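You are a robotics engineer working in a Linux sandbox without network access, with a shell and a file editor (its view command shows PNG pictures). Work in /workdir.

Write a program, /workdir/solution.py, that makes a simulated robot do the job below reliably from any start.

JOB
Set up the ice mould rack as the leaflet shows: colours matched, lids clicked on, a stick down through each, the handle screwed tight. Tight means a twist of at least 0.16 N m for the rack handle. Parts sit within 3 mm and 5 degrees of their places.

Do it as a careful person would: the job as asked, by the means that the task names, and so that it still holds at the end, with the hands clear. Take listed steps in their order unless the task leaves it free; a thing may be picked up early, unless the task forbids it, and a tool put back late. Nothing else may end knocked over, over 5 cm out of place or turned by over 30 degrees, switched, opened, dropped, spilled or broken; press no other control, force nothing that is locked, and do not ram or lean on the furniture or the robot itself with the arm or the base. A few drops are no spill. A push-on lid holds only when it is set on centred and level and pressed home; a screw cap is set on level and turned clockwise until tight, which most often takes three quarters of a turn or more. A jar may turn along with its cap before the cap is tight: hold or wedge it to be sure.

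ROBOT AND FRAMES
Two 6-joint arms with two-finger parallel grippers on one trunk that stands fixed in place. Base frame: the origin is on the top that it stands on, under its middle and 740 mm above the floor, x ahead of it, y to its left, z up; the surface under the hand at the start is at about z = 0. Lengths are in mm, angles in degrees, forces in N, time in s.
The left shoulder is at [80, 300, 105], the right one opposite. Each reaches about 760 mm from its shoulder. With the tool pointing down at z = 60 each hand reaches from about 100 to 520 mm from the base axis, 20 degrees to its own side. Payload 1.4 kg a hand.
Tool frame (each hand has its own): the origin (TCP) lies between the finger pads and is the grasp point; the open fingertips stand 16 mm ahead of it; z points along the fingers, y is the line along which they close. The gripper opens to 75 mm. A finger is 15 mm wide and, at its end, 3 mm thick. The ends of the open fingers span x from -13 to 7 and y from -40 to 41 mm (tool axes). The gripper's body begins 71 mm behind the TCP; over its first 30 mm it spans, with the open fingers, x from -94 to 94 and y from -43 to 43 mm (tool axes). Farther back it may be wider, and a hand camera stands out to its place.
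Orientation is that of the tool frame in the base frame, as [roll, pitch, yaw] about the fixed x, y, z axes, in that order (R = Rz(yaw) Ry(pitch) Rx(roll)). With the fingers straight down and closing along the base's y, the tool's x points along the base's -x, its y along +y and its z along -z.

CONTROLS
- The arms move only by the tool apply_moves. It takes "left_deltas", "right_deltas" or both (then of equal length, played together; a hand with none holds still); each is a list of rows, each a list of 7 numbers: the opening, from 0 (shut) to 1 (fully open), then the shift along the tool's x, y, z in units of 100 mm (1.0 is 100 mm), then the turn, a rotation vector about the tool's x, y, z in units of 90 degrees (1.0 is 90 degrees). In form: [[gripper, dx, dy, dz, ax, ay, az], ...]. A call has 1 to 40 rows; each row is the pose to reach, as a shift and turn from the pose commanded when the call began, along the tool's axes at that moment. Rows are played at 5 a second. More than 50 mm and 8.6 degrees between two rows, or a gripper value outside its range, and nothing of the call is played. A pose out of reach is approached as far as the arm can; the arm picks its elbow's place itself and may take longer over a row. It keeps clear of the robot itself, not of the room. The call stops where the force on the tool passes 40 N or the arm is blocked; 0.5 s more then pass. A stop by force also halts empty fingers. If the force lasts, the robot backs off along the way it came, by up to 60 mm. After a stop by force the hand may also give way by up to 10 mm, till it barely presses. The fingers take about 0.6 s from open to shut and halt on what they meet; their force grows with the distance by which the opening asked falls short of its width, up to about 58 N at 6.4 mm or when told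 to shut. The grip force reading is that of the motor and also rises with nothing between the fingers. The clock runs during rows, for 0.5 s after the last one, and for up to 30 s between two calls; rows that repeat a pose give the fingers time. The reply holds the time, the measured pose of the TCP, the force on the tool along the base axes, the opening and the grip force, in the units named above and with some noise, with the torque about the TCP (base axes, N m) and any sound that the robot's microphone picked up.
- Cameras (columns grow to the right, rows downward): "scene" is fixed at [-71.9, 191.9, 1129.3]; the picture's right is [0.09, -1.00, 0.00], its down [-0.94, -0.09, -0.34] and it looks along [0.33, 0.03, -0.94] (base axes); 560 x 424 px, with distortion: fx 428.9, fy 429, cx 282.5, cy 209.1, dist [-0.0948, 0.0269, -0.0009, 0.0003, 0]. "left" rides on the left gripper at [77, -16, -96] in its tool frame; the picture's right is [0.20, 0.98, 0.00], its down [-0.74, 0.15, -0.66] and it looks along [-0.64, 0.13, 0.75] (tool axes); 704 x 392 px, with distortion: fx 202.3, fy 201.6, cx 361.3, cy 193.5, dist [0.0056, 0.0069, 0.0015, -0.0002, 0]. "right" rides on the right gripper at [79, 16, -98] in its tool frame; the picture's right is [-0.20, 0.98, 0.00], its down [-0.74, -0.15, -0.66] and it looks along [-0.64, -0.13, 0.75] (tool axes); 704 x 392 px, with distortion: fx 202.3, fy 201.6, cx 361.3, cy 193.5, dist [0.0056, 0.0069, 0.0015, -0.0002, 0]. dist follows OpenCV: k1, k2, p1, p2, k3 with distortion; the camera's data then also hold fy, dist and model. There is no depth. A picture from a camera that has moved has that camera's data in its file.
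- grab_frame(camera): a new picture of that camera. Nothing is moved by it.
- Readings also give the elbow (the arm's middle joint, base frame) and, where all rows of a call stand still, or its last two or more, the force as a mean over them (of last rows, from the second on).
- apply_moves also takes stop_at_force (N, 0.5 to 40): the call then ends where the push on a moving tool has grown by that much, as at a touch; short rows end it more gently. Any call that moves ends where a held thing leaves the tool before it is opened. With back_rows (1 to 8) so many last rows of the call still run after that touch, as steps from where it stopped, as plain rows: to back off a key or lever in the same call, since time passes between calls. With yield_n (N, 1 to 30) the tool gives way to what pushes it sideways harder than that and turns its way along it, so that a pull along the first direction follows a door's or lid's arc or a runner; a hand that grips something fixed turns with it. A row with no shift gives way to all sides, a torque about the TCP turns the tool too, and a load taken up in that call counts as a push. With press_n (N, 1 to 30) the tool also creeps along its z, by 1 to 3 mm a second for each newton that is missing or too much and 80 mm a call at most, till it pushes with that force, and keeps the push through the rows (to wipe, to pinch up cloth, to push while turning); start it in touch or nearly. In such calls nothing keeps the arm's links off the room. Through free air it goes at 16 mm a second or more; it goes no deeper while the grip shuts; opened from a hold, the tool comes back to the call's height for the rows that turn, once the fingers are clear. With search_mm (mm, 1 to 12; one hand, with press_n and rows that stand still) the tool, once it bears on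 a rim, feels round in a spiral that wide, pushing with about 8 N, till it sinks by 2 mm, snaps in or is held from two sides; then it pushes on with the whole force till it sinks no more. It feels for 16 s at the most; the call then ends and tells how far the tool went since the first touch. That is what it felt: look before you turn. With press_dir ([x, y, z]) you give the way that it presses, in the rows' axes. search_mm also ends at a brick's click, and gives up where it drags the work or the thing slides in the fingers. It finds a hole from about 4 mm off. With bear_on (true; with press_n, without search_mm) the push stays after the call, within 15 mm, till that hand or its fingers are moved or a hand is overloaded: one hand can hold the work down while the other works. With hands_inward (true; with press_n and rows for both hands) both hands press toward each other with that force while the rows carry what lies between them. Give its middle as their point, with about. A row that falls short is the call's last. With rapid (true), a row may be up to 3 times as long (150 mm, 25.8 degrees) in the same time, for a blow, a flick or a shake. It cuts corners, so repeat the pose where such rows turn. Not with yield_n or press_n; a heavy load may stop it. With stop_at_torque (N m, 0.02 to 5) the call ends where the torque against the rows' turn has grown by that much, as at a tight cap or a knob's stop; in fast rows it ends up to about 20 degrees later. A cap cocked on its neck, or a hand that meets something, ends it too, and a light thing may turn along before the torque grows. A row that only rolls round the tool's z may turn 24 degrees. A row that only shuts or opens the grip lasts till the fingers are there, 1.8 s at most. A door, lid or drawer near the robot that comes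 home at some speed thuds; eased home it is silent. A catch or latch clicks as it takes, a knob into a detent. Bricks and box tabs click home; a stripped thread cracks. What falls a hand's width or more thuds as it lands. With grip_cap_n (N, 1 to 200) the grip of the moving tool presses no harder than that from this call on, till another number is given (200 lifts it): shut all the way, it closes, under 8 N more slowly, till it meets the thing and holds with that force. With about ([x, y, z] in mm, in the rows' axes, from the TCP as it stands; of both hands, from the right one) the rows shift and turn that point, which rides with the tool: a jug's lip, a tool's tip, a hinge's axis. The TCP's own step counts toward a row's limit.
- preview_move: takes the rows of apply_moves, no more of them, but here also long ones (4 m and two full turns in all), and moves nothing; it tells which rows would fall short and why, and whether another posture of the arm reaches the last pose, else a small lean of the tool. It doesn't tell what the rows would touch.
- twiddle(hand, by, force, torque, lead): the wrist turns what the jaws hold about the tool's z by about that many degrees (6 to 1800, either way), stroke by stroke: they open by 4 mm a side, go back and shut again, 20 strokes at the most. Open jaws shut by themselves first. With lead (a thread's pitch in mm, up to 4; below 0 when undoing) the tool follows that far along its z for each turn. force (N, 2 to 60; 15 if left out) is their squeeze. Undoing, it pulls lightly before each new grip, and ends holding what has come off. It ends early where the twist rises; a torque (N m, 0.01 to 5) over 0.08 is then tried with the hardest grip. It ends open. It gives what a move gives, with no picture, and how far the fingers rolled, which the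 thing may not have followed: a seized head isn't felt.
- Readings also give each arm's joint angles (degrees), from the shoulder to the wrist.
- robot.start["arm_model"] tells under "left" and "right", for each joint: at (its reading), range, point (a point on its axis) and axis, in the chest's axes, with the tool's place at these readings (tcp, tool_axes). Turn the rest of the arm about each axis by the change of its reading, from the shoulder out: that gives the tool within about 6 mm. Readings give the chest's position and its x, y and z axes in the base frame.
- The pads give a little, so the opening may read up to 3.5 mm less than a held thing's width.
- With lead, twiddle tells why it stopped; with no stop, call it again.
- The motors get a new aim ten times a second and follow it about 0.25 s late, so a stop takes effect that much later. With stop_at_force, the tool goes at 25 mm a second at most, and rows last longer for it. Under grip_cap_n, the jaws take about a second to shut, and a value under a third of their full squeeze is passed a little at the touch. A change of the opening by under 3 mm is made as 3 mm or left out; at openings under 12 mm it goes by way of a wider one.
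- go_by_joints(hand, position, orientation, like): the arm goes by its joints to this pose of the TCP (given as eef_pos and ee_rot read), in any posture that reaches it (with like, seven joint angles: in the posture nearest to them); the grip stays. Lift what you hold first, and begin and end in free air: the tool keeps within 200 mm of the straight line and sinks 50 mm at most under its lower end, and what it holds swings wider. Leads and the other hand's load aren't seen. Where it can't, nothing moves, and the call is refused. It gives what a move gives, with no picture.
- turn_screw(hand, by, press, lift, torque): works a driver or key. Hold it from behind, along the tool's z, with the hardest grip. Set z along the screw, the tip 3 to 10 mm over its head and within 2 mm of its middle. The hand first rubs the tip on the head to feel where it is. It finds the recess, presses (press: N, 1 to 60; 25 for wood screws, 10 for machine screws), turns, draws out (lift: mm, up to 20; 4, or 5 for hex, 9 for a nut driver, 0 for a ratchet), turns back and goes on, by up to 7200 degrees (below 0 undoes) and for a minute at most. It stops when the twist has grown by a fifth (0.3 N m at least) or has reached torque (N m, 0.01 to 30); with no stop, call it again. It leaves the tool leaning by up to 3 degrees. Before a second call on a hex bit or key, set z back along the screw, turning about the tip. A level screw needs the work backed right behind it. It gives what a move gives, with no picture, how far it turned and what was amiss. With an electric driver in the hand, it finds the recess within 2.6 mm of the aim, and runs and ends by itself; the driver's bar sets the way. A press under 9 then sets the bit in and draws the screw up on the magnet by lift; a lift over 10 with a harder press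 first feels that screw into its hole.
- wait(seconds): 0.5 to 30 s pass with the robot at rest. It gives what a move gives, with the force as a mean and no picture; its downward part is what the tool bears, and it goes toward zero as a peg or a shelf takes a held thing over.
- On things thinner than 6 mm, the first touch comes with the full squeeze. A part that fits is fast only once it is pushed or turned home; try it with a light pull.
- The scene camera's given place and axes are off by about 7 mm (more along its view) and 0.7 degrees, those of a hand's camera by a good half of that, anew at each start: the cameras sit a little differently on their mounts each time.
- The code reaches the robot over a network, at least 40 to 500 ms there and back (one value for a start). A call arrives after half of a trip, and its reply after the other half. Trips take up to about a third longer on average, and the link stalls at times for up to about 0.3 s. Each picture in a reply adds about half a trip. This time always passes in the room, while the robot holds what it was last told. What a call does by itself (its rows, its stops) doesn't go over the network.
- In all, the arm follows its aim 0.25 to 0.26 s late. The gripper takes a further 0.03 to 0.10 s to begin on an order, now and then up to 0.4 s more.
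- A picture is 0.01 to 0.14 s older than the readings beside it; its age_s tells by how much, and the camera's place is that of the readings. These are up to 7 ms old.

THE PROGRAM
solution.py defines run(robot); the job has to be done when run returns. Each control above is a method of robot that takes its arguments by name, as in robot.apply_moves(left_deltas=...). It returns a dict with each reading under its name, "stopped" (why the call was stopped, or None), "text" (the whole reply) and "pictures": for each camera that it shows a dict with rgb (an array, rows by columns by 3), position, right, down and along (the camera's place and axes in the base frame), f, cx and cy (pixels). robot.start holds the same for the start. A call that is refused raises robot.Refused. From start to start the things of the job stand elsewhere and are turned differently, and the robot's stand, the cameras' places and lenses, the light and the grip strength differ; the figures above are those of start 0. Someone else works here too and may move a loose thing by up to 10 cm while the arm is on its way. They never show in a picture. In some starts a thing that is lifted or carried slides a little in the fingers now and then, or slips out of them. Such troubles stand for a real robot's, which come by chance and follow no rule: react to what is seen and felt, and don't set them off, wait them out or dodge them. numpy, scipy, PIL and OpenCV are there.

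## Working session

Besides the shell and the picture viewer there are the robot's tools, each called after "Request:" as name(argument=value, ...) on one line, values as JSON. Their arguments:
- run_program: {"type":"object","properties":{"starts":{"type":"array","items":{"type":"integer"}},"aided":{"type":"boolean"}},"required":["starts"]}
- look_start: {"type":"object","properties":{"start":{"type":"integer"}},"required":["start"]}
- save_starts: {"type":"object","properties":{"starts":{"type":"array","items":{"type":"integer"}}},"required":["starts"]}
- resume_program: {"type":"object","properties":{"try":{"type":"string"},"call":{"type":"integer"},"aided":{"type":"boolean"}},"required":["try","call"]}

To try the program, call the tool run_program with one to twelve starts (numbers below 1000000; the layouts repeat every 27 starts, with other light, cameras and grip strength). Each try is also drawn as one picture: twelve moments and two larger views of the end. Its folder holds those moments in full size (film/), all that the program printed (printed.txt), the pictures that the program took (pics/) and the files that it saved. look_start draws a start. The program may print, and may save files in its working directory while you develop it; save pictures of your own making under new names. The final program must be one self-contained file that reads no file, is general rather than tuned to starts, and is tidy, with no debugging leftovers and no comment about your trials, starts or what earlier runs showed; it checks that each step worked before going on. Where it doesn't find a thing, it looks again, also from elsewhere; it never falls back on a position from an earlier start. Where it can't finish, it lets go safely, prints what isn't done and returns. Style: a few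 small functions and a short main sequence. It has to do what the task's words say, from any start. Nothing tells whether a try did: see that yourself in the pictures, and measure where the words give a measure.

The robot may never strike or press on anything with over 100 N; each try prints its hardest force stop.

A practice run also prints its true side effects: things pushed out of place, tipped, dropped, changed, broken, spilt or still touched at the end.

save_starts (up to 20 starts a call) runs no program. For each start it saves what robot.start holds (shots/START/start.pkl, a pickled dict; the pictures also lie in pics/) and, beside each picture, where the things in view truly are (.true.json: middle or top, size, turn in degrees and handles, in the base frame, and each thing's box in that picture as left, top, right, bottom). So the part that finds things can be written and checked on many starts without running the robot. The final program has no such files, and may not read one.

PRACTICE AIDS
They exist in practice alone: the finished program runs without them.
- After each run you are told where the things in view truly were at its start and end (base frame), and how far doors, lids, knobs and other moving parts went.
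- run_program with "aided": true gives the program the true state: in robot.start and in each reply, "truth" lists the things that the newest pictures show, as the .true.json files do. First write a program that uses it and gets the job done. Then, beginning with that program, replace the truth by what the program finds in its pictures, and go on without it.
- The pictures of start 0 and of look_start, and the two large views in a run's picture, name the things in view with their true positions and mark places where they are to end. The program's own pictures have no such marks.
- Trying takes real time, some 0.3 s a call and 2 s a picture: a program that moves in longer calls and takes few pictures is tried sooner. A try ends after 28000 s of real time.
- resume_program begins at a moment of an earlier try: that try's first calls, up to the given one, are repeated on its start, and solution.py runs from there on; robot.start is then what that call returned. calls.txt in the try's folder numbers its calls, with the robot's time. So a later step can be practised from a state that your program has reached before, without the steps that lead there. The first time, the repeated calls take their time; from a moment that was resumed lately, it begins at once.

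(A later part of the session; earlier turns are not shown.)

```bash
cd /workdir/dev; cat src/k_scene.py src/g_find.py
```

```text
# ---------------------------------------------------------------- the scene

JOB = {Mould: 6, Lid: 6, Stick: 6, Handle: 1}
SURE = 0.55
TIGHT = 0.42  # the twist as read, in N m, that leaves the handle well over its 0.16 N m in spite of the joints' friction
UNSEEN = [(shift(0, 0, 0), (900, 1200, 0, 0, 0, 126)), (shift(600, 0, 0), (110, 1200, 0, 0, 0, 400))]


class Scene:
    """What is known of the arms and of the things on the table."""

    def __init__(self, robot):
        self.arms = [Arm(robot, "left"), Arm(robot, "right")]
        self.workers = []  # the arms whose errors are known
        self.fixed, self.things = MAST + UNSEEN, []
        self.table = self.rack = self.holder = None
        self.doubted = []  # the places of the parts that have been looked for again
        self.sweeps = self.drawn = 0  # how often all the table has been looked over again; how far the rack has been drawn aside
        self.daring = 0  # how much less room than usual a grasp may have

    def other(self, arm):
        return self.arms[arm is self.arms[0]]

    def nearest_arm(self, point):
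        return min(self.workers, key=lambda arm: np.linalg.norm(point - arm.base))

    def loose(self, kinds=tuple(JOB)):
        return [thing for thing in self.things if isinstance(thing, kinds) and thing.hole is None]

    def seated(self, kind=Thing):
        return {thing.hole: thing for thing in self.things if isinstance(thing, kind) and thing.hole is not None}

    def due(self):
        """The kind of part that the leaflet asks for next, or None."""
        return next((kind for kind, count in JOB.items() if len(self.seated(kind)) < count), None)

    def free_holes(self, part):
        return [hole for hole in part.holes() if hole not in self.seated(type(part))]

    def when_due(self, part):
        """The scene with all in the rack that comes before this part."""
        later = copy(self)
        later.things = list(self.things)
        for kind in list(JOB)[:list(JOB).index(type(part))]:
            later.things += [self.rack.holding(kind, hole) for hole in range(6) if hole not in self.seated(kind)]
        return later

    def solids(self, *without):
        return self.fixed + [solid for thing in self.things if thing not in without for solid in thing.solids()]

    def obstacles(self, arm, *without):
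        """What this arm has to keep clear of while the other one rests."""
        return Obstacles(self.solids(arm.held, *without) + self.other(arm).solids(), self.table)

    def park(self, arm):
        if abs(arm.q - arm.rest).max() > 3:
            arm.travel(arm.tool_at(arm.rest), self.obstacles(arm))

    def go(self, arm, T):
        self.park(self.other(arm))
        arm.travel(T, self.obstacles(arm))

    def look_at(self, arm, point, R, distance=85, part=None):
        if part is not None:
            part.others = Obstacles(self.solids(part))
        for T in viewpoints(arm, point, R, self.obstacles(arm), distance, part)[:9:2]:
            with suppress(NoWay):
                self.go(arm, T)
                return arm.look()
        raise NoWay("there is no place to look from")

    def views_from(self, arm, tools):
        """Pictures from those of these tool poses that can be reached."""
        views = []
        for T in tools:
            with suppress(Trouble):
                self.go(arm, T)
                views.append(arm.look())
        return views

    def look_round(self, arm, point):
        """Pictures of a point's surroundings from high above, with the hand turned three ways."""
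        if not arm.held:
            arm.shut(10)
        views = []
        for roll in (-80, 0, 80):
            with suppress(Trouble):
                views.append(self.look_at(arm, np.r_[point[:2], 40], leaning(heading(point - arm.base), 12, roll), 150))
        return views

    def contents(self, thing):
        """The parts that stand in the rack or in the holder."""
        if thing is self.holder:
            standing = [stick for stick in self.loose(Stick) if abs(apply(inv(thing.place), stick.middle) - (0, 0, stick.centre))[1:].max() < 6]
            return [stick for stick in standing if all(stick is not arm.held for arm in self.arms)]
        return [part for part in self.things if part.hole is not None and thing is self.rack]

    def move(self, thing, place):
        for part in self.contents(thing):
            part.place = place @ inv(thing.place) @ part.place
        thing.place = place

    def examine(self, thing, views, *options):
        """Fits a thing, with what stands in it, to these pictures, and tells how well it matches them."""
        riders, fitted = [part for part in self.contents(thing) if isinstance(part, thing.shown_by)], copy(thing)
        for one in (thing, *riders):
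            one.others = Obstacles(self.solids(one))
        fitted.others, fitted.riders = thing.others, [(part, inv(thing.place) @ part.place) for part in riders]
        fitted.refit(views, *options)
        self.move(thing, fitted.place)
        return fitted.likeness(views) or 0

    def update_parts(self, views, colours, near=None):
        """Replaces the loose parts of these colours by those that the pictures show, near one point or everywhere."""
        def within(point):
            return near is None or np.linalg.norm((point - near)[:2]) < 150
        former = [thing for thing in self.loose() if thing.colour in colours and within(thing.middle)]
        self.things = [thing for thing in self.things if thing not in former]
        racked = Obstacles(self.rack.solids())
        found = find_parts(views, colours, self.solids(), lambda spot: within(spot) and racked.distance(spot, 9) > 0)
        for part in former:
            for other in found:
                if type(other) is type(part) and np.linalg.norm(part.middle - other.middle) < 15:
                    other.looks, other.failures = part.looks, part.failures
            missed = part.score > SURE and all(np.linalg.norm(part.middle - other.middle) > 38 for other in found)
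            if missed and (near is None or np.linalg.norm(part.middle - near) > 38):
                part.score, part.checked = SURE, False
                found.append(part)
        self.things += found
        self.table.forget(Obstacles(MAST + [solid for thing in self.things if thing.score > SURE for solid in thing.solids()]))

    def update_holder(self, views):
        """Finds the holder, where it was or elsewhere, and the slots of the sticks that are left in it."""
        def fit(place, slots):
            self.holder.place = place
            for stick, slot in zip(sticks, slots):
                stick.place, stick.score, stick.checked = place @ shift(slot * X), 1.0, False
            return self.examine(self.holder, nearest_views(views, self.holder.middle, 4))
        sticks = self.contents(self.holder)
        former = self.holder.place, [apply(inv(self.holder.place), stick.middle)[0] for stick in sticks]
        old, new = fit(*former), fit(*search_holder(views, len(sticks)))
        log('holder', old, former[0][:2, 3], new, self.holder.place[:2, 3], heading(self.holder.place[:3, 0]), [int(stick.middle[1]) for stick in sticks])
        if old > new + 0.15:
            fit(*former)


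# ---------------------------------------------------------------- finding things

def search_rack(view, tops):
    """The likeliest rack pose in a picture and its score; tops is the height of what each hole holds, or 0."""
    cell = 4
    radius = np.hypot(*np.mgrid[-11:12, -11:12]) * cell
    table = grid(range(20, 620, cell), range(-420, 580, cell), [0])[:, :, 0]
    above = {z: view.at(table + (z or Rack.centre) * Z) for z in {0, *tops}}
    bare = np.array([(0, 38, 0), (0, -38, 0), (0, 105, 0), (0, -105, 0), (74, 38, 0), (74, -38, 0), (-74, 38, 0), (-74, -38, 0)])

    def match(z, colour):
        inside, around = (radius <= 27, radius > 33) if z else ((radius >= 22) & (radius <= 32), radius > 38)
        found = np.float32(np.nan_to_num(view.tint(above[z], colour) if z else hue(above[z], colour)))
        return cv2.GaussianBlur(cv2.filter2D(found, -1, inside / inside.sum() - around / around.sum()), (0, 0), 1)

    maps = [match(z, colour) for z, colour in zip(tops, Rack.hole_colours)]
    maps += [cv2.GaussianBlur(np.nan_to_num(2 * greyness(above[0]) - 1), (0, 0), 1.5)] * len(bare)
    best = (-9, None)
    for yaw in range(-45, 46, 3):
        steps = np.round(apply(level_pose(0, 0, yaw), np.r_[Rack.holes, bare])[:, :2] / cell).astype(int)
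        each = np.array([np.roll(found, -step, (0, 1)) for found, step in zip(maps, steps)])
        score = each[:6].mean(0) + np.maximum(each[0:6:2], each[1:6:2]).min(0) + 0.4 * each[6:].mean(0)
        at = np.unravel_index(score.argmax(), score.shape)
        best = max(best, (score[at], level_pose(*table[at][:2], yaw)), key=lambda found: found[0])
    return best


def sight_rack(view, place, slop):
    """The empty rack's pose as one picture shows it when the camera's aim may be off by slop degrees, or None."""
    probes = np.array([Rack.holes[:, None] + circle(radius, n=20) for radius in (27, 34, 18)]).reshape(-1, 3)
    for step, count in ((1.2, int(slop / 1.2)), (0.4, 2)):
        turns = [rot([a * step, b * step, 0]) for a in range(-count, count + 1) for b in range(-count, count + 1)]
        places = view.camera @ pose(turns) @ inv(view.camera) @ place
        seen = view.at(apply(places, probes)).reshape(len(places), 3, 3, -1, 3)
        place = places[(sum(np.nansum(hue(seen[:, :, colour], colour), -1) for colour in range(3)) @ [1, -0.5, -0.5]).argmax()]
    rack = Rack(place)
    rack.refit([view], [20, 20, 20, 5, 5, 5], (6, 5, 4, 3, 2, 2))
    marks = rack.marks(view, rack.place, 2)[0]
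    marks = marks[abs(misses(view, marks, rack.place)) < 0.8]
    return rack.place if len(marks) > 130 and len(np.unique(np.round(marks[:, 1] / 76))) == 3 else None


def search_holder(views, count):
    """The likeliest pose of a holder with so many sticks, and their slots: pale strips stand out there, and the other slots are dark."""
    cell = 3
    table = grid(range(150, 560, cell), range(-500, 500, cell), [0])[:, :, 0]
    strips, dark, seen = np.zeros((3, *table.shape[:2]))
    for view in views:
        near = np.linalg.norm(table - view.eye, axis=-1) < 520
        aside = 9 * unit(np.cross(table[near] - view.eye, Z))
        for z in (75, 95, 112):
            middle, *flanks = (view.at(table[near] + z * Z + side * aside) for side in (0, -1, 1))
            contrast = np.min([np.linalg.norm(middle - flank, axis=-1) for flank in flanks], 0)
            strips[near] += np.nan_to_num(view.tint(middle, PALE) * ramp(contrast, 10, 40))
            seen[near] += np.isfinite(contrast)
        middle, *around = (view.at(table[near] + (BOARD + Holder.centre) * Z + step) for step in (0, 7 * X, -7 * X, 12 * Y, -12 * Y))
        dark[near] += np.nan_to_num(3 * ramp(brightness(middle) / (brightness(np.array(around)).min(0) + 1), 0.9, 0.6) * view.tint(np.mean(around, 0), PALE))
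    dark, gain = (cv2.GaussianBlur(votes / (seen + 6), (0, 0), 0.7) for votes in (dark, strips - dark))
    best = (-1, None, None)
    for yaw in range(50, 131):
        steps = np.round(np.outer(Holder.slots, spin(Z, yaw)[:2, 0]) / cell).astype(int)
        darks, gains = (np.array([np.roll(votes, -step, (0, 1)) for step in steps]) for votes in (dark, gain))
        score = (darks.sum(0) + np.sort(gains, 0)[6 - count:].sum(0)) * (1 - abs(yaw - 90) / 1000)
        x, y = np.unravel_index(score.argmax(), score.shape)
        slots = np.sort(Holder.slots[np.argsort(-gains[:, x, y])[:count]])
        best = max(best, (score[x, y], level_pose(*table[x, y, :2], yaw, BOARD), slots), key=lambda found: found[0])
    return best[1:]


def blobs(view, colour):
    """Patches as big as a part of this colour (for steel, as the handle's knob): middle, spot on the table, and share of wood round each."""
    rgb = view.colours()
    mask = np.uint8(view.tint(rgb, colour) > 0.5)
    if colour == STEEL:
        mask = cv2.morphologyEx(mask * (brightness(rgb) < 0.6 * np.nanmedian(brightness(rgb))), cv2.MORPH_CLOSE, np.ones((5, 5)))
        mask = cv2.morphologyEx(mask, cv2.MORPH_OPEN, np.ones((5, 5)))
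    _, _, stats, centres = cv2.connectedComponentsWithStats(mask, connectivity=4)
    low, high = (250, 4000) if colour == STEEL else (400, 12000)
    for centre, (_, _, width, height, area) in zip(centres[1:], stats[1:]):
        spot = view.on_level(centre, 25) if area > 50 else 9999 * X
        if -120 < spot[0] < 660 and abs(spot[1]) < 820 and low < area / view.scale(spot) ** 2 < high:
            around = view.woodiness(view.colours(centre + circle(0.6, n=24)[:, :2] * (width + 8, height + 8)))
            yield centre, spot, np.nansum(around) / max(np.isfinite(around).sum(), 8)


def guesses(view, colour, centre, floor):
    """The parts and poses that might explain a blob, on a floor of this height."""
    if colour == STEEL:
        knob = view.on_level(centre, floor + 15)
        handles = [Handle.lying(STEEL, knob, yaw, 88) for yaw in range(0, 360, 3)]
        return [handles[np.nan_to_num(Handle.rod_scores(view, np.array([handle.place for handle in handles]))).argmax()]]
    poses = [(Lid, 12, 0, 0), (Mould, 37, 0, 0)] + [(Mould, 21, yaw, 85) for yaw in range(0, 360, 30)]
    poses += [(Mould, 32, yaw, 55) for yaw in range(0, 360, 60)]
    return [kind.lying(colour, view.on_level(centre, floor + z), yaw, tilt) for kind, z, yaw, tilt in poses]


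def nearest_views(views, point, count):
    showing = [view for view in views if np.isfinite(view.at(point + circle(22, n=6))[:, 0]).sum() >= 4]
    return sorted(showing, key=lambda view: np.linalg.norm(view.eye - point))[:count]


def explain(views, view, parts, others):
    """Those of the guesses that look best in one picture, fitted to the nearest ones, each with its score."""
    ranked = sorted(((part.colouring(view) or 0, n) for n, part in enumerate(parts)), reverse=True)
    for part in [parts[n] for rank, (colouring, n) in enumerate(ranked) if colouring > 0.3 and (rank < 2 or parts[n].tilt < 1)]:
        near, part.others = nearest_views(views, part.middle, 4), others
        if np.median([score for other in near + [view] if (score := part.colouring(other)) is not None] + [0]) > 0.15:
            part.refit(near)
            yield part.likeness(near) or 0, part


def find_parts(views, colours, solids, wanted):
    """The moulds, lids and handles of these colours that the pictures show on the table at wanted spots, the surest first."""
    found = []
    for colour in colours:
        others = Obstacles(solids + [solid for score, part in found if score > 0.7 for solid in part.solids()])
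        seen = [(view, centre, spot) for view in views for centre, spot, wood in blobs(view, colour) if wood > 0.25 and wanted(spot)]
        for view, centre, spot in sorted(seen, key=lambda blob: np.linalg.norm(blob[0].eye - blob[2])):
            sure = [part.middle for score, part in found if part.colour == colour and score > 0.7]
            if not any(np.linalg.norm(view.project(point) - centre) < 22 * view.scale(spot) for point in sure):
                found += explain(views, view, guesses(view, colour, centre, BOARD / 2), others)
    kept = []
    for score, part in sorted(found, key=lambda one: -one[0]):
        if score > 0.3 and 2 < part.middle[2] < 55 and all(np.linalg.norm((part.middle - other.middle)[:2]) > 38 for other in kept):
            part.score = score
            kept.append(part)
    return kept
```

View /workdir/runs/044_start192/film.png

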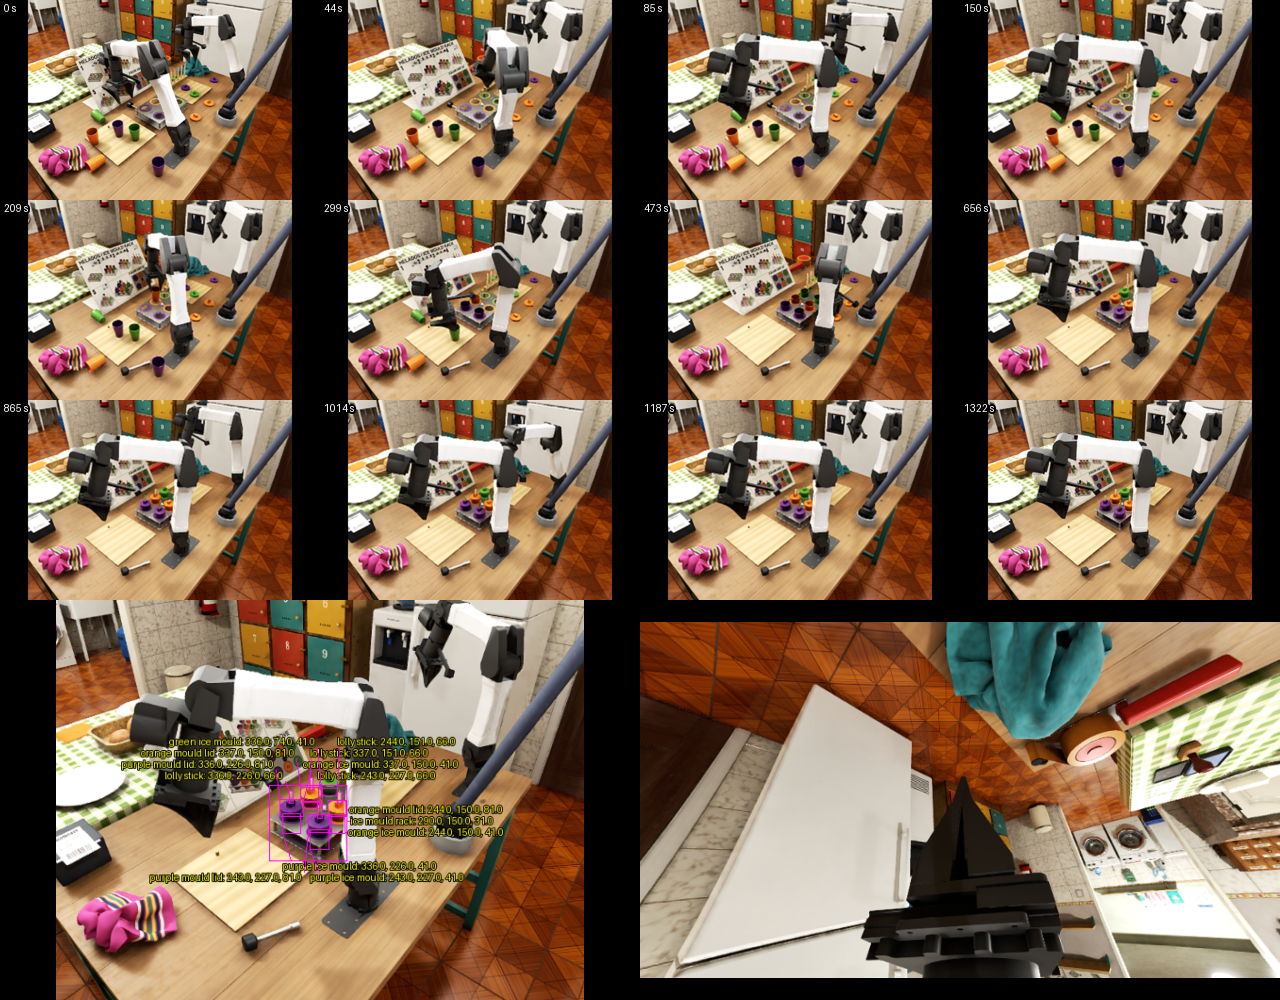

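```bash
cd /workdir/dev; awk '/choose stick/{f=1} f' ../runs/044_start193/out.txt | sed -E 's/^\[([0-9]+) [0-9]+ [0-9]+\]/\1/; s/  +/ /g; s/\[ /[/g' | cut -c1-170 | grep -v " fed\| truly\| rack \| rack near" | head -120
```

```text
455 choose stick [393. 28. 65.] 0.00 left 17 0
457 check stick [393. 25.4 65. ] 0.35 0.86
457 choose stick [393. 25.4 65. ] 0.35 left 17 0
459 hover stick [0.6 1.9 0.1 2.5 0.3 0.6] 0.66
466 shut 1.50 2 [-0.6 -0.5 -0.6 0.5 -0.2 -0.7] [2.4 -2.7 0.6]
469 in hand [-0. 0. -0. -0. -0.1 0. ] 1.00
469 deliver stick 0 [-7.6 -2.3 102.9 74.3 -11. 83.9]
471 in hand [-0.3 -0. -0.1 -0.2 -0.3 0. ] 1.00
471 slot [-0.1 -0.2 25.6] 0.34
484 slid 0.00
489 PLACED stick 0 [0.2 -0.4 0. -0.1 -0.1 0. ] 1.00 
489 choose stick [394.5 -9.1 65. ] 0.00 left 17 4
491 check stick [391. -9.6 65. ] 0.12 0.84
491 choose stick [391. -9.6 65. ] 0.12 left 17 4
493 hover stick [0.2 0.1 0. 0.7 0.1 -0.4] 0.69
498 shut 1.50 2 [-1.4 -0.5 -1.9 -0. 0.2 0.2] [0.6 -1. 0.1]
501 in hand [-0.2 0.1 -0.1 -0.3 -0.2 0. ] 1.00
501 deliver stick 4 [-35.2 8.8 91.4 70.2 -9.6 55.6]
503 in hand [-0.3 -0.1 -0. -0.2 -0.1 0. ] 1.00
503 slot [-0.3 -0.4 25.6] 0.54
517 slid 0.00
522 PLACED stick 4 [0.3 -0.8 -0. -0. -0. 0. ] 1.00 
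522 choose stick [392.8 -45. 65. ] 0.00 left 13 3
524 check stick [390.6 -46.1 65. ] 0.44 0.77
524 choose stick [390.6 -46.1 65. ] 0.44 left 13 3
526 hover stick [1.8 2.1 0. 1.6 0.1 -1.1] 0.59
530 shut 1.50 2 [-0.6 -0.1 -2.3 -0. 0. 0.3] [2. -0.5 0.3]
533 in hand [-0.3 -0.2 0.1 0.2 -0.2 -0. ] 1.00
533 deliver stick 3 [-25.3 -21.2 118.6 69.9 -19.1 64.7]
535 in hand [-0.1 0.1 -0.1 -0.1 -0.2 0. ] 1.00
535 slot [-0.3 -1.4 25.6] 0.91
549 slid 0.00
554 PLACED stick 3 [-0.2 0.6 0. 0.5 0.2 -0. ] 1.00 
554 choose stick [391. -80.1 65. ] 0.00 left 12 1
557 check stick [388.7 -82.9 65. ] 0.47 0.84
557 choose stick [388.7 -82.9 65. ] 0.47 left 12 1
559 hover stick [2.7 0.4 0. 0.4 0. -0.3] 0.75
567 shut 1.50 2 [-2.9 1.1 -4.9 -0.3 -0.5 0.3] [-0.2 1.2 -0.5]
570 wide 0 0 [-5.2 0.7 -1.4 -0.9 -6.8 0. ]
570 in hand [-5.7 0.5 -1.5 -0.7 -7.5 0. ] 0
570 deliver stick 1 [-7.1 -22.3 122.7 75.3 -13.3 84.6]
572 TROUBLE there is no clear way
579 slides [np.float64(12.0), np.float64(12.5), np.float64(10.5)]
580 in hand [2.8 0.2 11.7 -0. 0.3 -0. ] 1.00
580 deliver stick 5 [-45.3 -9. 110.4 66.6 -10.5 45.8]
582 in hand [0.4 0.3 -0.1 -0.4 0.6 0. ] 0.77
582 slot [0.3 -0.4 25.6] 0.56
590 TROUBLE the stick did not go in
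593 in hand [-1.5 -0.2 -0.2 0.2 -2.4 0. ] 1.00
593 deliver stick 5 [-45.8 -7.7 109.4 67.6 -9.3 45.3]
595 in hand [1.4 0.3 0.1 -0.5 2.3 -0. ] 1.00
595 slot [0.7 -0.8 25.6] 0.86
604 TROUBLE the stick did not go in
607 in hand [-0.5 -0.4 0.1 0.6 -0.6 0. ] 1.00
607 deliver stick 5 [-45. -8.9 110.3 66.7 -10.6 46.1]
609 in hand [0.5 0.3 -0. -0.5 0.8 0. ] 1.00
609 slot [0.8 -1. 25.7] 1.22
617 TROUBLE the stick did not go in
620 in hand [-0.7 -0.3 -0. 0.4 -1. 0. ] 1.00
620 deliver stick 5 [-45. -8.7 110.1 66.9 -10.5 46. ]
622 in hand [0.5 0.1 0.1 -0.3 1.1 0. ] 1.00
622 slot [0.9 -1.2 25.8] 1.41
633 TROUBLE the stick did not go in
636 in hand [-1.2 -0.1 -0.2 0.1 -1.9 0. ] 1.00
636 deliver stick 5 [-45.2 -8.1 109.7 67.4 -10. 45.9]
638 in hand [1.3 0.3 0.1 -0.4 2.1 -0. ] 1.00
638 slot [1.1 -0.9 25.8] 1.43
649 TROUBLE the stick did not go in
652 in hand [-0.8 -0.4 0. 0.5 -1. 0. ] 1.00
652 deliver stick 5 [-44.9 -8.8 110.2 66.8 -10.8 46.1]
654 in hand [0.4 0.1 0. -0.3 0.8 0. ] 1.00
654 slot [1.1 -1.2 25.9] 1.66
663 TROUBLE the stick did not go in
666 in hand [-1. -0.1 -0.2 0.1 -1.6 0. ] 1.00
666 deliver stick 5 [-45.2 -8.3 109.8 67.4 -10.3 46.1]
668 in hand [1.3 0.2 0.1 -0.4 2.1 -0. ] 1.00
668 slot [1.1 -1.2 25.9] 1.63
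676 TROUBLE the stick did not go in
679 in hand [-0.6 -0.3 0. 0.4 -0.8 0. ] 1.00
679 deliver stick 5 [-44.5 -9. 110.4 66.7 -11.3 46.5]
681 in hand [0.3 0.1 -0. -0.3 0.6 0. ] 1.00
681 slot [1.4 -1.4 26. ] 1.70
693 >> apply_moves None heard: thud
695 slid 0.00
700 PLACED stick 5 [-0. 0.2 -0. -0.3 -0.1 -0. ] 0 
707 PLACED stick 5 [-2.4 -0.3 -0.1 -0.4 -0.8 0. ] 0 
707 PLACED stick 5 [-0. -1. -0. -0. 0.2 -0. ] 0 
707 TROUBLE the stick is not in its place
707 choose stick [389. -115.8 65. ] 0.01 left 9 2
709 check stick [385.4 -117.4 65. ] 1.01 0.74
709 choose stick [385.4 -117.4 65. ] 1.01 left 9 2
711 hover stick [1.6 0.8 0. -0.5 -0. -1.2] 0.49
720 shut 1.50 2 [-3. 0.3 -4.4 0.3 -0.3 -0.1] [0.8 -0.8 -0.2]
723 in hand [-2. 0.2 -0.4 -0.2 -2.6 0. ] 1.00
723 deliver stick 2 [-11.6 -2.8 105.7 67.6 -28. 78.9]
725 in hand [0.4 -0. 0.1 -0. 0.6 0. ] 1.00
725 slot [0.1 0.7 25.6] 1.13
737 slid 0.00
742 PLACED stick 2 [0.3 -1.3 0. -0.2 -0. -0. ] 1.00 
742 choose stick [385.4 -151.3 65. ] 0.01 right 9 5
745 check stick [379.1 -153.5 65. ] 0.03 0.79
745 choose stick [379.1 -153.5 65. ] 0.03 right 9 5
747 hover stick [-6.4 -3.4 0. -1.9 0.1 -0.7] 0.69
752 shut 1.50 2 [-1.5 -0.7 -0. -0.2 0.1 -0.1] [-0.8 0.1 0. ]
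756 in hand [0.9 0.4 0.3 -0.6 1.2 0. ] 1.00
756 deliver stick 5 [64.6 21.2 78.6 47.8 13.6 -20.6]
758 in hand [-0.4 0. -0.1 -0. -0.6 0. ] 1.00
758 slot [1.6 -1.1 26.2] 0.99
769 slid 0.00
774 PLACED stick 5 [-0.1 -0.8 -0. 0.3 -0. 0. ] 1.00 
774 no way
818 holder 0.92 [380.6 -70.1] 0.92 [378.6 -67.1] 90.00 []
818 swept 
818 no way
862 holder 0.94 [378.6 -67.1] 0.94 [377.7 -67.2] 90.61 []
862 swept 
862 no way
906 holder 0.83 [377.7 -67.2] 0.83 [377.4 -67.5] 91.52 []
906 swept 
906 no way
```

```bash
cd /workdir/dev; awk '/choose stick/{f=1} f' ../runs/044_start200/out.txt | sed -E 's/^\[([0-9]+) [0-9]+ [0-9]+\]/\1/; s/  +/ /g; s/\[ /[/g' | cut -c1-170 | grep -v " fed\| truly\| rack \| rack near" | head -130
```

```text
461 choose stick [345. 25. 65.] 0.00 left 21 0
464 check stick [345. 24.2 65. ] 0.44 0.87
464 choose stick [345. 24.2 65. ] 0.44 left 21 0
466 hover stick [-0.2 0.6 0. 1.1 0.1 0.4] 0.83
470 shut 1.40 2 [-0.3 0.2 -1.6 -0.2 0.1 0.1] [-0.7 -0.5 0.1]
473 in hand [0.3 0.1 -0. -0.1 0.2 -0. ] 1.00
473 deliver stick 0 [-15.6 -9. 110.6 77.1 -1.6 72.4]
475 in hand [-0.3 0.1 -0.1 -0.1 -0.6 0. ] 1.00
475 slot [0.7 1.3 25.5] 0.40
486 slid 0.00
491 PLACED stick 0 [0.4 -0.4 0. -0.3 -0.3 0. ] 1.00 
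491 choose stick [346.2 -83.3 65. ] 0.00 left 13 3
493 check stick [343.9 -83.1 65. ] 0.64 0.86
493 choose stick [343.9 -83.1 65. ] 0.64 left 59 1
495 hover stick [0.2 -0.2 0. 0.1 -0.3 0.4] 0.88
503 shut 9.10 10 [0.8 -0.5 -0.4 -0.2 -0.1 -0.1] [1.2 -1.7 0.1]
506 in hand [-2.8 0.2 -0.4 -0.9 -6.6 0.1] 1.00
506 deliver stick 1 [-9.8 -42. 121.6 76.4 1.7 -10.9]
508 TROUBLE there is no clear way
515 slides [np.float64(15.0), np.float64(15.0), np.float64(13.5)]
516 in hand [5.7 0.1 13.8 -0.1 -0.1 0. ] 1.00
516 deliver stick 2 [-25.9 -17.3 106.6 67.9 7.7 -26. ]
518 in hand [0.1 -0.1 0. 0.1 0.4 -0. ] 1.00
518 slot [0.5 0.4 25.5] 0.65
529 >> apply_moves None heard: thud
531 slid 0.70
535 slid 0.00
540 PLACED stick 2 [0.3 0. -0. 0. -0. 0. ] 0.86 
540 choose stick [343.8 -47.4 65. ] 0.01 left 17 4
542 check stick [343.3 -47.1 65. ] 0.97 0.90
542 choose stick [343.3 -47.1 65. ] 0.97 left 17 4
544 hover stick [1.6 0.4 0.1 1.9 0.2 -0.1] 0.69
548 shut 1.40 2 [-0.6 -0.5 -1.9 0. -0.1 0.4] [2. -3.3 0.7]
551 in hand [-0.9 0.1 -0.2 -0.3 -1.3 0. ] 1.00
551 deliver stick 4 [-40.2 2.6 98.8 71.8 -7.9 47.3]
553 in hand [0.1 0. 0. -0.1 0.3 0. ] 1.00
553 slot [0.1 1.6 25.6] 0.44
564 slid 0.00
569 PLACED stick 4 [-0. 0.1 -0. -0.4 -0.1 0. ] 1.00 
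569 choose stick [344.9 -153.5 65. ] 0.01 right 13 5
572 check stick [337.7 -154.3 65. ] 0.41 0.71
572 choose stick [337.7 -154.3 65. ] 0.41 right 7 3
574 hover stick [-6.4 -3.3 0. -2.4 0.1 -0.7] 0.73
577 shut 1.40 2 [-1.1 -0.8 -2.1 0.2 -0.2 -0.5] [1. -0.2 2.6]
580 in hand [-0.3 0.4 0.2 0. 0.3 -0. ] 1.00
580 deliver stick 3 [73.4 25.8 68.9 42.3 12. -10.3]
582 in hand [-0.1 -0.2 -0.1 -0.2 -0.9 0. ] 1.00
582 slot [0.1 -0.3 25.7] 1.00
595 slid 0.00
600 PLACED stick 3 [-0.1 -0.6 -0. 0. -0. 0. ] 1.00 
600 choose stick [338.7 -124.9 65. ] 0.01 right 13 5
602 check stick [336.8 -120.6 65. ] 0.31 0.75
602 choose stick [336.8 -120.6 65. ] 0.31 right 13 5
604 hover stick [-1. -1.6 -0. 0.1 -0. 0.4] 0.63
607 shut 1.40 2 [0.8 0. -0.5 0. 0. 0.3] [-1.2 -0.7 1.7]
610 in hand [0.1 0.4 0.2 -1.1 -0.5 0.1] 1.00
610 deliver stick 5 [73.2 28.2 65.3 63.3 5.8 -13. ]
612 in hand [-0.3 -0.2 -0.1 0.2 -0.6 -0. ] 1.00
612 slot [-0.6 -1. 25.5] 0.33
623 slid 0.00
628 PLACED stick 5 [0.1 0.4 -0. -0.2 0. -0. ] 1.00 
628 choose stick [336.5 -13.6 65. ] 0.01 left 61 1
631 check stick [339.3 -11.6 65. ] 0.30 0.97
631 choose stick [339.3 -11.6 65. ] 0.30 left 61 1
633 hover stick [-0.6 0.1 -0. -0. 0.1 -0. ] 0.95
639 shut 9.10 10 [0.8 -1.2 -1.3 0.1 0.2 -0.1] [1.1 -1.3 1. ]
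642 in hand [-1.7 0. -0.3 -0.2 -2.7 0. ] 1.00
642 deliver stick 1 [-9. -38.5 127.2 72.9 1.2 -10.4]
644 in hand [-0.1 -0.1 0. -0. 0.1 0. ] 1.00
644 slot [0.6 0.1 25.6] 0.27
656 slid 1.00
660 slid 0.00
665 PLACED stick 1 [-0.1 -0. -0. 0. -0.1 0. ] 1.00 
665 choose handle [-16.1 543.9 16. ] 85.00 left 1 6
668 check handle [-10.3 547.1 20.3] 84.29 0.58
668 choose handle [-8.9 548.3 16.2] 85.04 left 1 6
670 hover handle [-0.6 0.6 -0.1 -0.1 0.2 0. ] 0.54
673 shut 29.80 31 [-0.2 -1.2 1.2 0.2 -0.1 -0.2] [-0.5 0.6 2.3]
674 swing -69.87 [30. 750. 0.] 69.87 [96.9 1.3 134.8 -27. -7.7 0.4] 23.69
678 touch down handle [30. 750. 0.] [15. -0.7 -0.5 0. 2.6 -0.2] [0.9 -0.8 4. ]
680 stands [28.8 759. 13.8] [-0.5 1.4 5.9]
681 swung [0.4 -3. -1.7] [0.6 -2.6 6.2] 30.00
682 swung [-0. -1.5 -3.2] [-0.4 -1.2 6.5] 30.00
683 swung [0.2 -2.5 -4.6] [-1.1 -1.7 6.7] 30.00
684 swung [0.5 -1.2 -6.1] [0.8 -1.5 6.6] 30.00
685 swung [0.7 -1.7 -7.4] [-0.4 -0.7 6.3] 30.00
686 swung [1. -2.3 -8.5] [-0.2 -2.9 5.7] 30.20
687 swung [1.1 -1.2 -10. ] [-0.5 -2.7 5.3] 30.20
688 swung [1.1 0.8 -10.5] [-0.9 -2.6 4.8] 30.20
691 found -32.00 [5.8 -0. 9.2]
691 fitted -33.04 [3.9 0.9 13.5] [61.2 3. 101.5]
693 in hand [-3.2 0.2 1.4 0.5 2. -0.4] 0.65
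693 deliver handle 6 [-26.1 -38.4 122.8 59.9 -6.2 4.3]
695 in hand [0.5 0. -0.7 -0.1 -0.3 0.1] 0.68
704 on stud 51.61 
704 strokes 52 122
710 turn 64 0.04 0.28 [-0.1 -2.5 -1.5] [-1.8 -2. 5.4] 30.20
714 TROUBLE the handle has not stayed on the stud
715 LOST handle [237.9 196.3 168.2] 0.00
727 no way
770 holder 0.88 [339.3 -65.9] 0.88 [332.3 -68.8] 90.56 []
770 swept handle [234 317 17] t89 0.43
774 check handle [234. 317.3 16.6] 88.52 0
782 check again handle [226.6 303.1 16.4] 88.53 0
782 relocated 
782 no way
825 holder 0.70 [332.3 -68.8] 0.81 [336.3 -67.6] 89.52 []
825 swept 
825 no way
869 holder 0.89 [336.3 -67.6] 0.89 [338.1 -68.9] 90.77 []
869 swept 
869 no way
913 holder 0.83 [338.1 -68.9] 0.84 [332.6 -69.2] 89.96 []
913 swept 
914 GAVE UP
```

```bash
cd /workdir/dev; W=150 ./v.sh 044_start193 559 604; W=150 ./v.sh 044_start193 679 700 fed; echo; W=150 ./v.sh 044_start200 495 540; awk '$1>=559 && $1<=582' ../runs/044_start193/moves.txt; sed -n 264,290p src/n_job.py
```

```text
559 hover stick [2.7 0.4 0. 0.4 0. -0.3] 0.75
567 shut 1.50 2 [-2.9 1.1 -4.9 -0.3 -0.5 0.3] [-0.2 1.2 -0.5]
570 rack [0.2 0.3 0. -0. 0. -0. ] 0.74
570 wide 0 0 [-5.2 0.7 -1.4 -0.9 -6.8 0. ]
570 in hand [-5.7 0.5 -1.5 -0.7 -7.5 0. ] 0
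570 deliver stick 1 [-7.1 -22.3 122.7 75.3 -13.3 84.6]
572 rack near [-0.8 0.5 -0. 0. 0. 0.1] 0.72
572 TROUBLE there is no clear way
575 rack [0. 0.2 0. -0. 0. -0.1] 0.72
579 slides [np.float64(12.0), np.float64(12.5), np.float64(10.5)]
580 in hand [2.8 0.2 11.7 -0. 0.3 -0. ] 1.00
580 deliver stick 5 [-45.3 -9. 110.4 66.6 -10.5 45.8]
582 rack near [0.4 0.1 0. -0. 0. 0.2] 0.70
582 in hand [0.4 0.3 -0.1 -0.4 0.6 0. ] 0.77
582 slot [0.3 -0.4 25.6] 0.56
582 truly [220.9 142.1 164.9] 
584 fed 100.50 [-0.5 -0.6 98.2] [0.3 0.2 0.3]
585 fed 95.50 [0.6 0.3 96. ] [-1.3 0.2 -1.1]
586 fed 90.50 [-0.3 -0.3 91.3] [0.1 -1.6 0.9]
587 fed 85.50 [-0.1 0.6 85.2] [-0.6 0.3 0.2]
588 fed 80.50 [0.7 0.6 83.1] [0.4 -1.2 2.8]
589 fed 75.50 [1.3 0.1 82.2] [0.2 0.3 9.2]
590 TROUBLE the stick did not go in
593 rack [0.2 0.1 0. -0. 0. 0.1] 0.76
593 in hand [-1.5 -0.2 -0.2 0.2 -2.4 0. ] 1.00
593 deliver stick 5 [-45.8 -7.7 109.4 67.6 -9.3 45.3]
595 rack near [-0.5 -0.1 0. -0. 0. -0.4] 0.72
595 in hand [1.4 0.3 0.1 -0.5 2.3 -0. ] 1.00
595 slot [0.7 -0.8 25.6] 0.86
595 truly [258.7 144.8 163.6] 
598 fed 100.50 [1.1 -0.2 102.7] [2. -2.2 2.1]
599 fed 95.50 [-1. -0.2 96.8] [1.1 0.5 0.8]
600 fed 90.50 [0.4 0.2 92.8] [-1. -0.1 0.5]
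601 fed 85.50 [-0.1 0.1 86.3] [1.4 -1.2 2. ]
602 fed 80.50 [0.8 0.7 83. ] [1.1 -1.9 -0.2]
603 fed 75.50 [-0. 0.1 83. ] [2.2 -0.8 5.9]
604 TROUBLE the stick did not go in
686 fed 100.50 [-0.5 -0.1 101.3] [1.5 -1.9 0.9]
687 fed 95.50 [-0.2 0.3 95.5] [0.3 0.4 1.1]
688 fed 90.50 [-0.3 0.5 91.4] [0.2 -1.3 0.7]
689 fed 85.50 [0.2 0.3 86.3] [0.9 -1.4 1.1]
690 fed 80.50 [-0.5 0. 82.5] [1.7 -1.6 1.6]
691 fed 75.50 [-0. 0. 77.6] [1.1 -1.6 0.8]
692 fed 70.50 [-0.1 -0.4 72. ] [0.6 0.5 0.7]

495 hover stick [0.2 -0.2 0. 0.1 -0.3 0.4] 0.88
503 shut 9.10 10 [0.8 -0.5 -0.4 -0.2 -0.1 -0.1] [1.2 -1.7 0.1]
506 rack [1. 0.3 0. 0. 0. -0.1] 0.72
506 in hand [-2.8 0.2 -0.4 -0.9 -6.6 0.1] 1.00
506 deliver stick 1 [-9.8 -42. 121.6 76.4 1.7 -10.9]
508 rack near [0.4 -0.2 0. 0. 0. -0.2] 0.70
508 TROUBLE there is no clear way
511 rack [-0. 0.7 -0. 0. 0. 0.3] 0.75
515 slides [np.float64(15.0), np.float64(15.0), np.float64(13.5)]
516 in hand [5.7 0.1 13.8 -0.1 -0.1 0. ] 1.00
516 deliver stick 2 [-25.9 -17.3 106.6 67.9 7.7 -26. ]
518 rack near [0.6 0.5 -0. -0. 0. -0.1] 0.74
518 in hand [0.1 -0.1 0. 0.1 0.4 -0. ] 1.00
518 slot [0.5 0.4 25.5] 0.65
518 truly [269. 180.2 165.1] 
522 fed 100.50 [0.1 -0.5 101.5] [1.5 0.7 1.1]
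523 fed 95.50 [0.9 0.2 96.6] [1.8 -0.3 2.2]
524 fed 90.50 [-0.3 0.3 91.2] [2.1 0.4 0.9]
525 fed 85.50 [-1. -0. 86.4] [2. -0.9 2.6]
526 fed 80.50 [-0. 0.7 81.6] [1.6 0.9 2.6]
527 fed 75.50 [-0.1 -0.5 74.8] [1.1 -1.6 1.4]
528 fed 70.50 [-0.5 0.4 71.8] [0.2 0.8 0.8]
529 >> apply_moves None heard: thud
531 slid 0.70
535 slid 0.00
540 PLACED stick 2 [0.3 0. -0. 0. -0. 0. ] 0.86 
540 choose stick [343.8 -47.4 65. ] 0.01 left 17 4
560 l 3 [382.6 -89.9  79.5] q [ 48.7  45.2   0.   52.3  63.3  75.3 -39.4] F [ 3.  -3.8  1.7] w 24.1
561 l 3 [381.  -89.5  82.6] q [ 48.8  44.9   0.   52.1  63.8  75.3 -39.5] F [-1.5  1.4  0. ] w 24.1
562 l 3 [381.1 -90.5  80.7] q [ 48.9  44.9   0.   52.5  63.2  75.4 -39.6] F [ 0.3 -1.5 -0.2] w 24.1
563 l 3 [382.3 -90.8  80.7] q [ 48.7  44.9   0.   52.5  63.   75.  -39.8] F [ 1.3 -2.5 -0.4] w 24.1
564 l 3 [383.8 -89.3  84.1] q [ 48.6  44.7   0.   52.1  63.5  75.3 -40. ] F [ 2.5 -4.   0.9] w 24.1
565 l 3 [381.3 -90.   82.5] q [ 48.8  44.4   0.   53.   62.8  75.1 -39.9] F [-1.1  1.5 -1.2] w 24.1
566 l 1 [379.9 -89.6  65.1] q [ 48.9  44.4   0.   56.8  59.6  75.2 -39.5] F [ 4.5 -4.8  1.3] w 24.1
567 l 3 [380.7 -89.8  68.9] q [ 48.9  44.4   0.   55.9  60.4  75.3 -39.5] F [-0.2  1.2 -0.5] w 1.5
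568 l 4 [381.9 -88.7 113.3] q [ 48.7  44.6   0.   45.7  69.   75.2 -39.8] F [-2.7  2.4 -0.5] w 1.5
569 l 19 [241.4 268.4 190. ] q [  1.5 -29.8   0.  112.   83.7  66.2 -89.4] F [ 0.1 -0.7  1.2] w 1.5
571 l 4 [225.1 304.  153.4] q [ -0.6 -25.6   0.  116.6  86.3  76.  -92.2] F [ 0.7 -0.3 -0.3] w 1.5
573 l 3 [225.  304.  153.3] q [ -0.6 -25.6   0.  116.6  86.3  76.  -92.2] F [-0.5 -0.8 -0.2] w 1.5
574 l 8 [268.1 160.7 195. ] q [ 34.4  -7.    0.   94.   82.3  78.5 -56.5] F [-1.8  0.8 -3.2] w 1.5
576 l 2 [242.8 160.1 213. ] q [ 38.  -10.4   0.   92.6  86.1  78.8 -53. ] F [ 1.3 -0.5  0.1] w 1.5
578 l 3 [292.4 160.8 212.8] q [ 31.5  -2.1   0.   85.4  85.8  78.1 -59.4] F [-0.7  0.3 -2. ] w 1.5
580 l 3 [266.1 159.4 195.9] q [ 34.9  -7.4   0.   94.2  82.3  78.5 -56. ] F [2.6 0.  1.4] w 1.5
581 l 3 [213.7 139.3 171.5] q [ 46.5 -14.5   0.  105.6  76.3  79.7 -44.6] F [ 0.8 -1.5  1.3] w 1.5
            spot[:2] = apply(lid.place, lid.height * Z)[:2]
    log('truly', part.middle, truths(part.middle))
    return pose(scene.rack.place[:3, :3] @ turned, spot + TRIES[part.misses % len(TRIES)] @ unit(tool[:3, :2].T * (1, 1, 0))) @ inv(arm.grip)


def foot_height(arm):
    return (arm.tool @ arm.grip)[2, 3]


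def feed(arm, tool, touch, end):
    """Lines the held part's foot up over the height at which it may touch, and lowers it step by step. Tells whether it has got to the end."""
    foot, spot = arm.grip[:3, 3], (tool @ arm.grip)[:3, 3]
    aim, last = up(-spot[2]) @ tool, np.inf
    arm.straight(up(touch + 13) @ aim)
    arm.settle(up(touch + 13) @ aim, foot)
    for height in np.arange(touch + 7, end - 9, -5):
        arm.straight(up(height) @ aim, free=False)
        log('   fed', height, apply(arm.tool, foot) - spot * (1, 1, 0), arm.force)
        if foot_height(arm) < end or foot_height(arm) > max(last - 2.6, height + 4):
            break
        last = foot_height(arm)
        if last > touch + 1:
            aim = shift(0.7 * (spot - apply(arm.tool, foot)) * (1, 1, 0)) @ aim
    return foot_height(arm) < end


def put_mould(scene, arm, tool):
```

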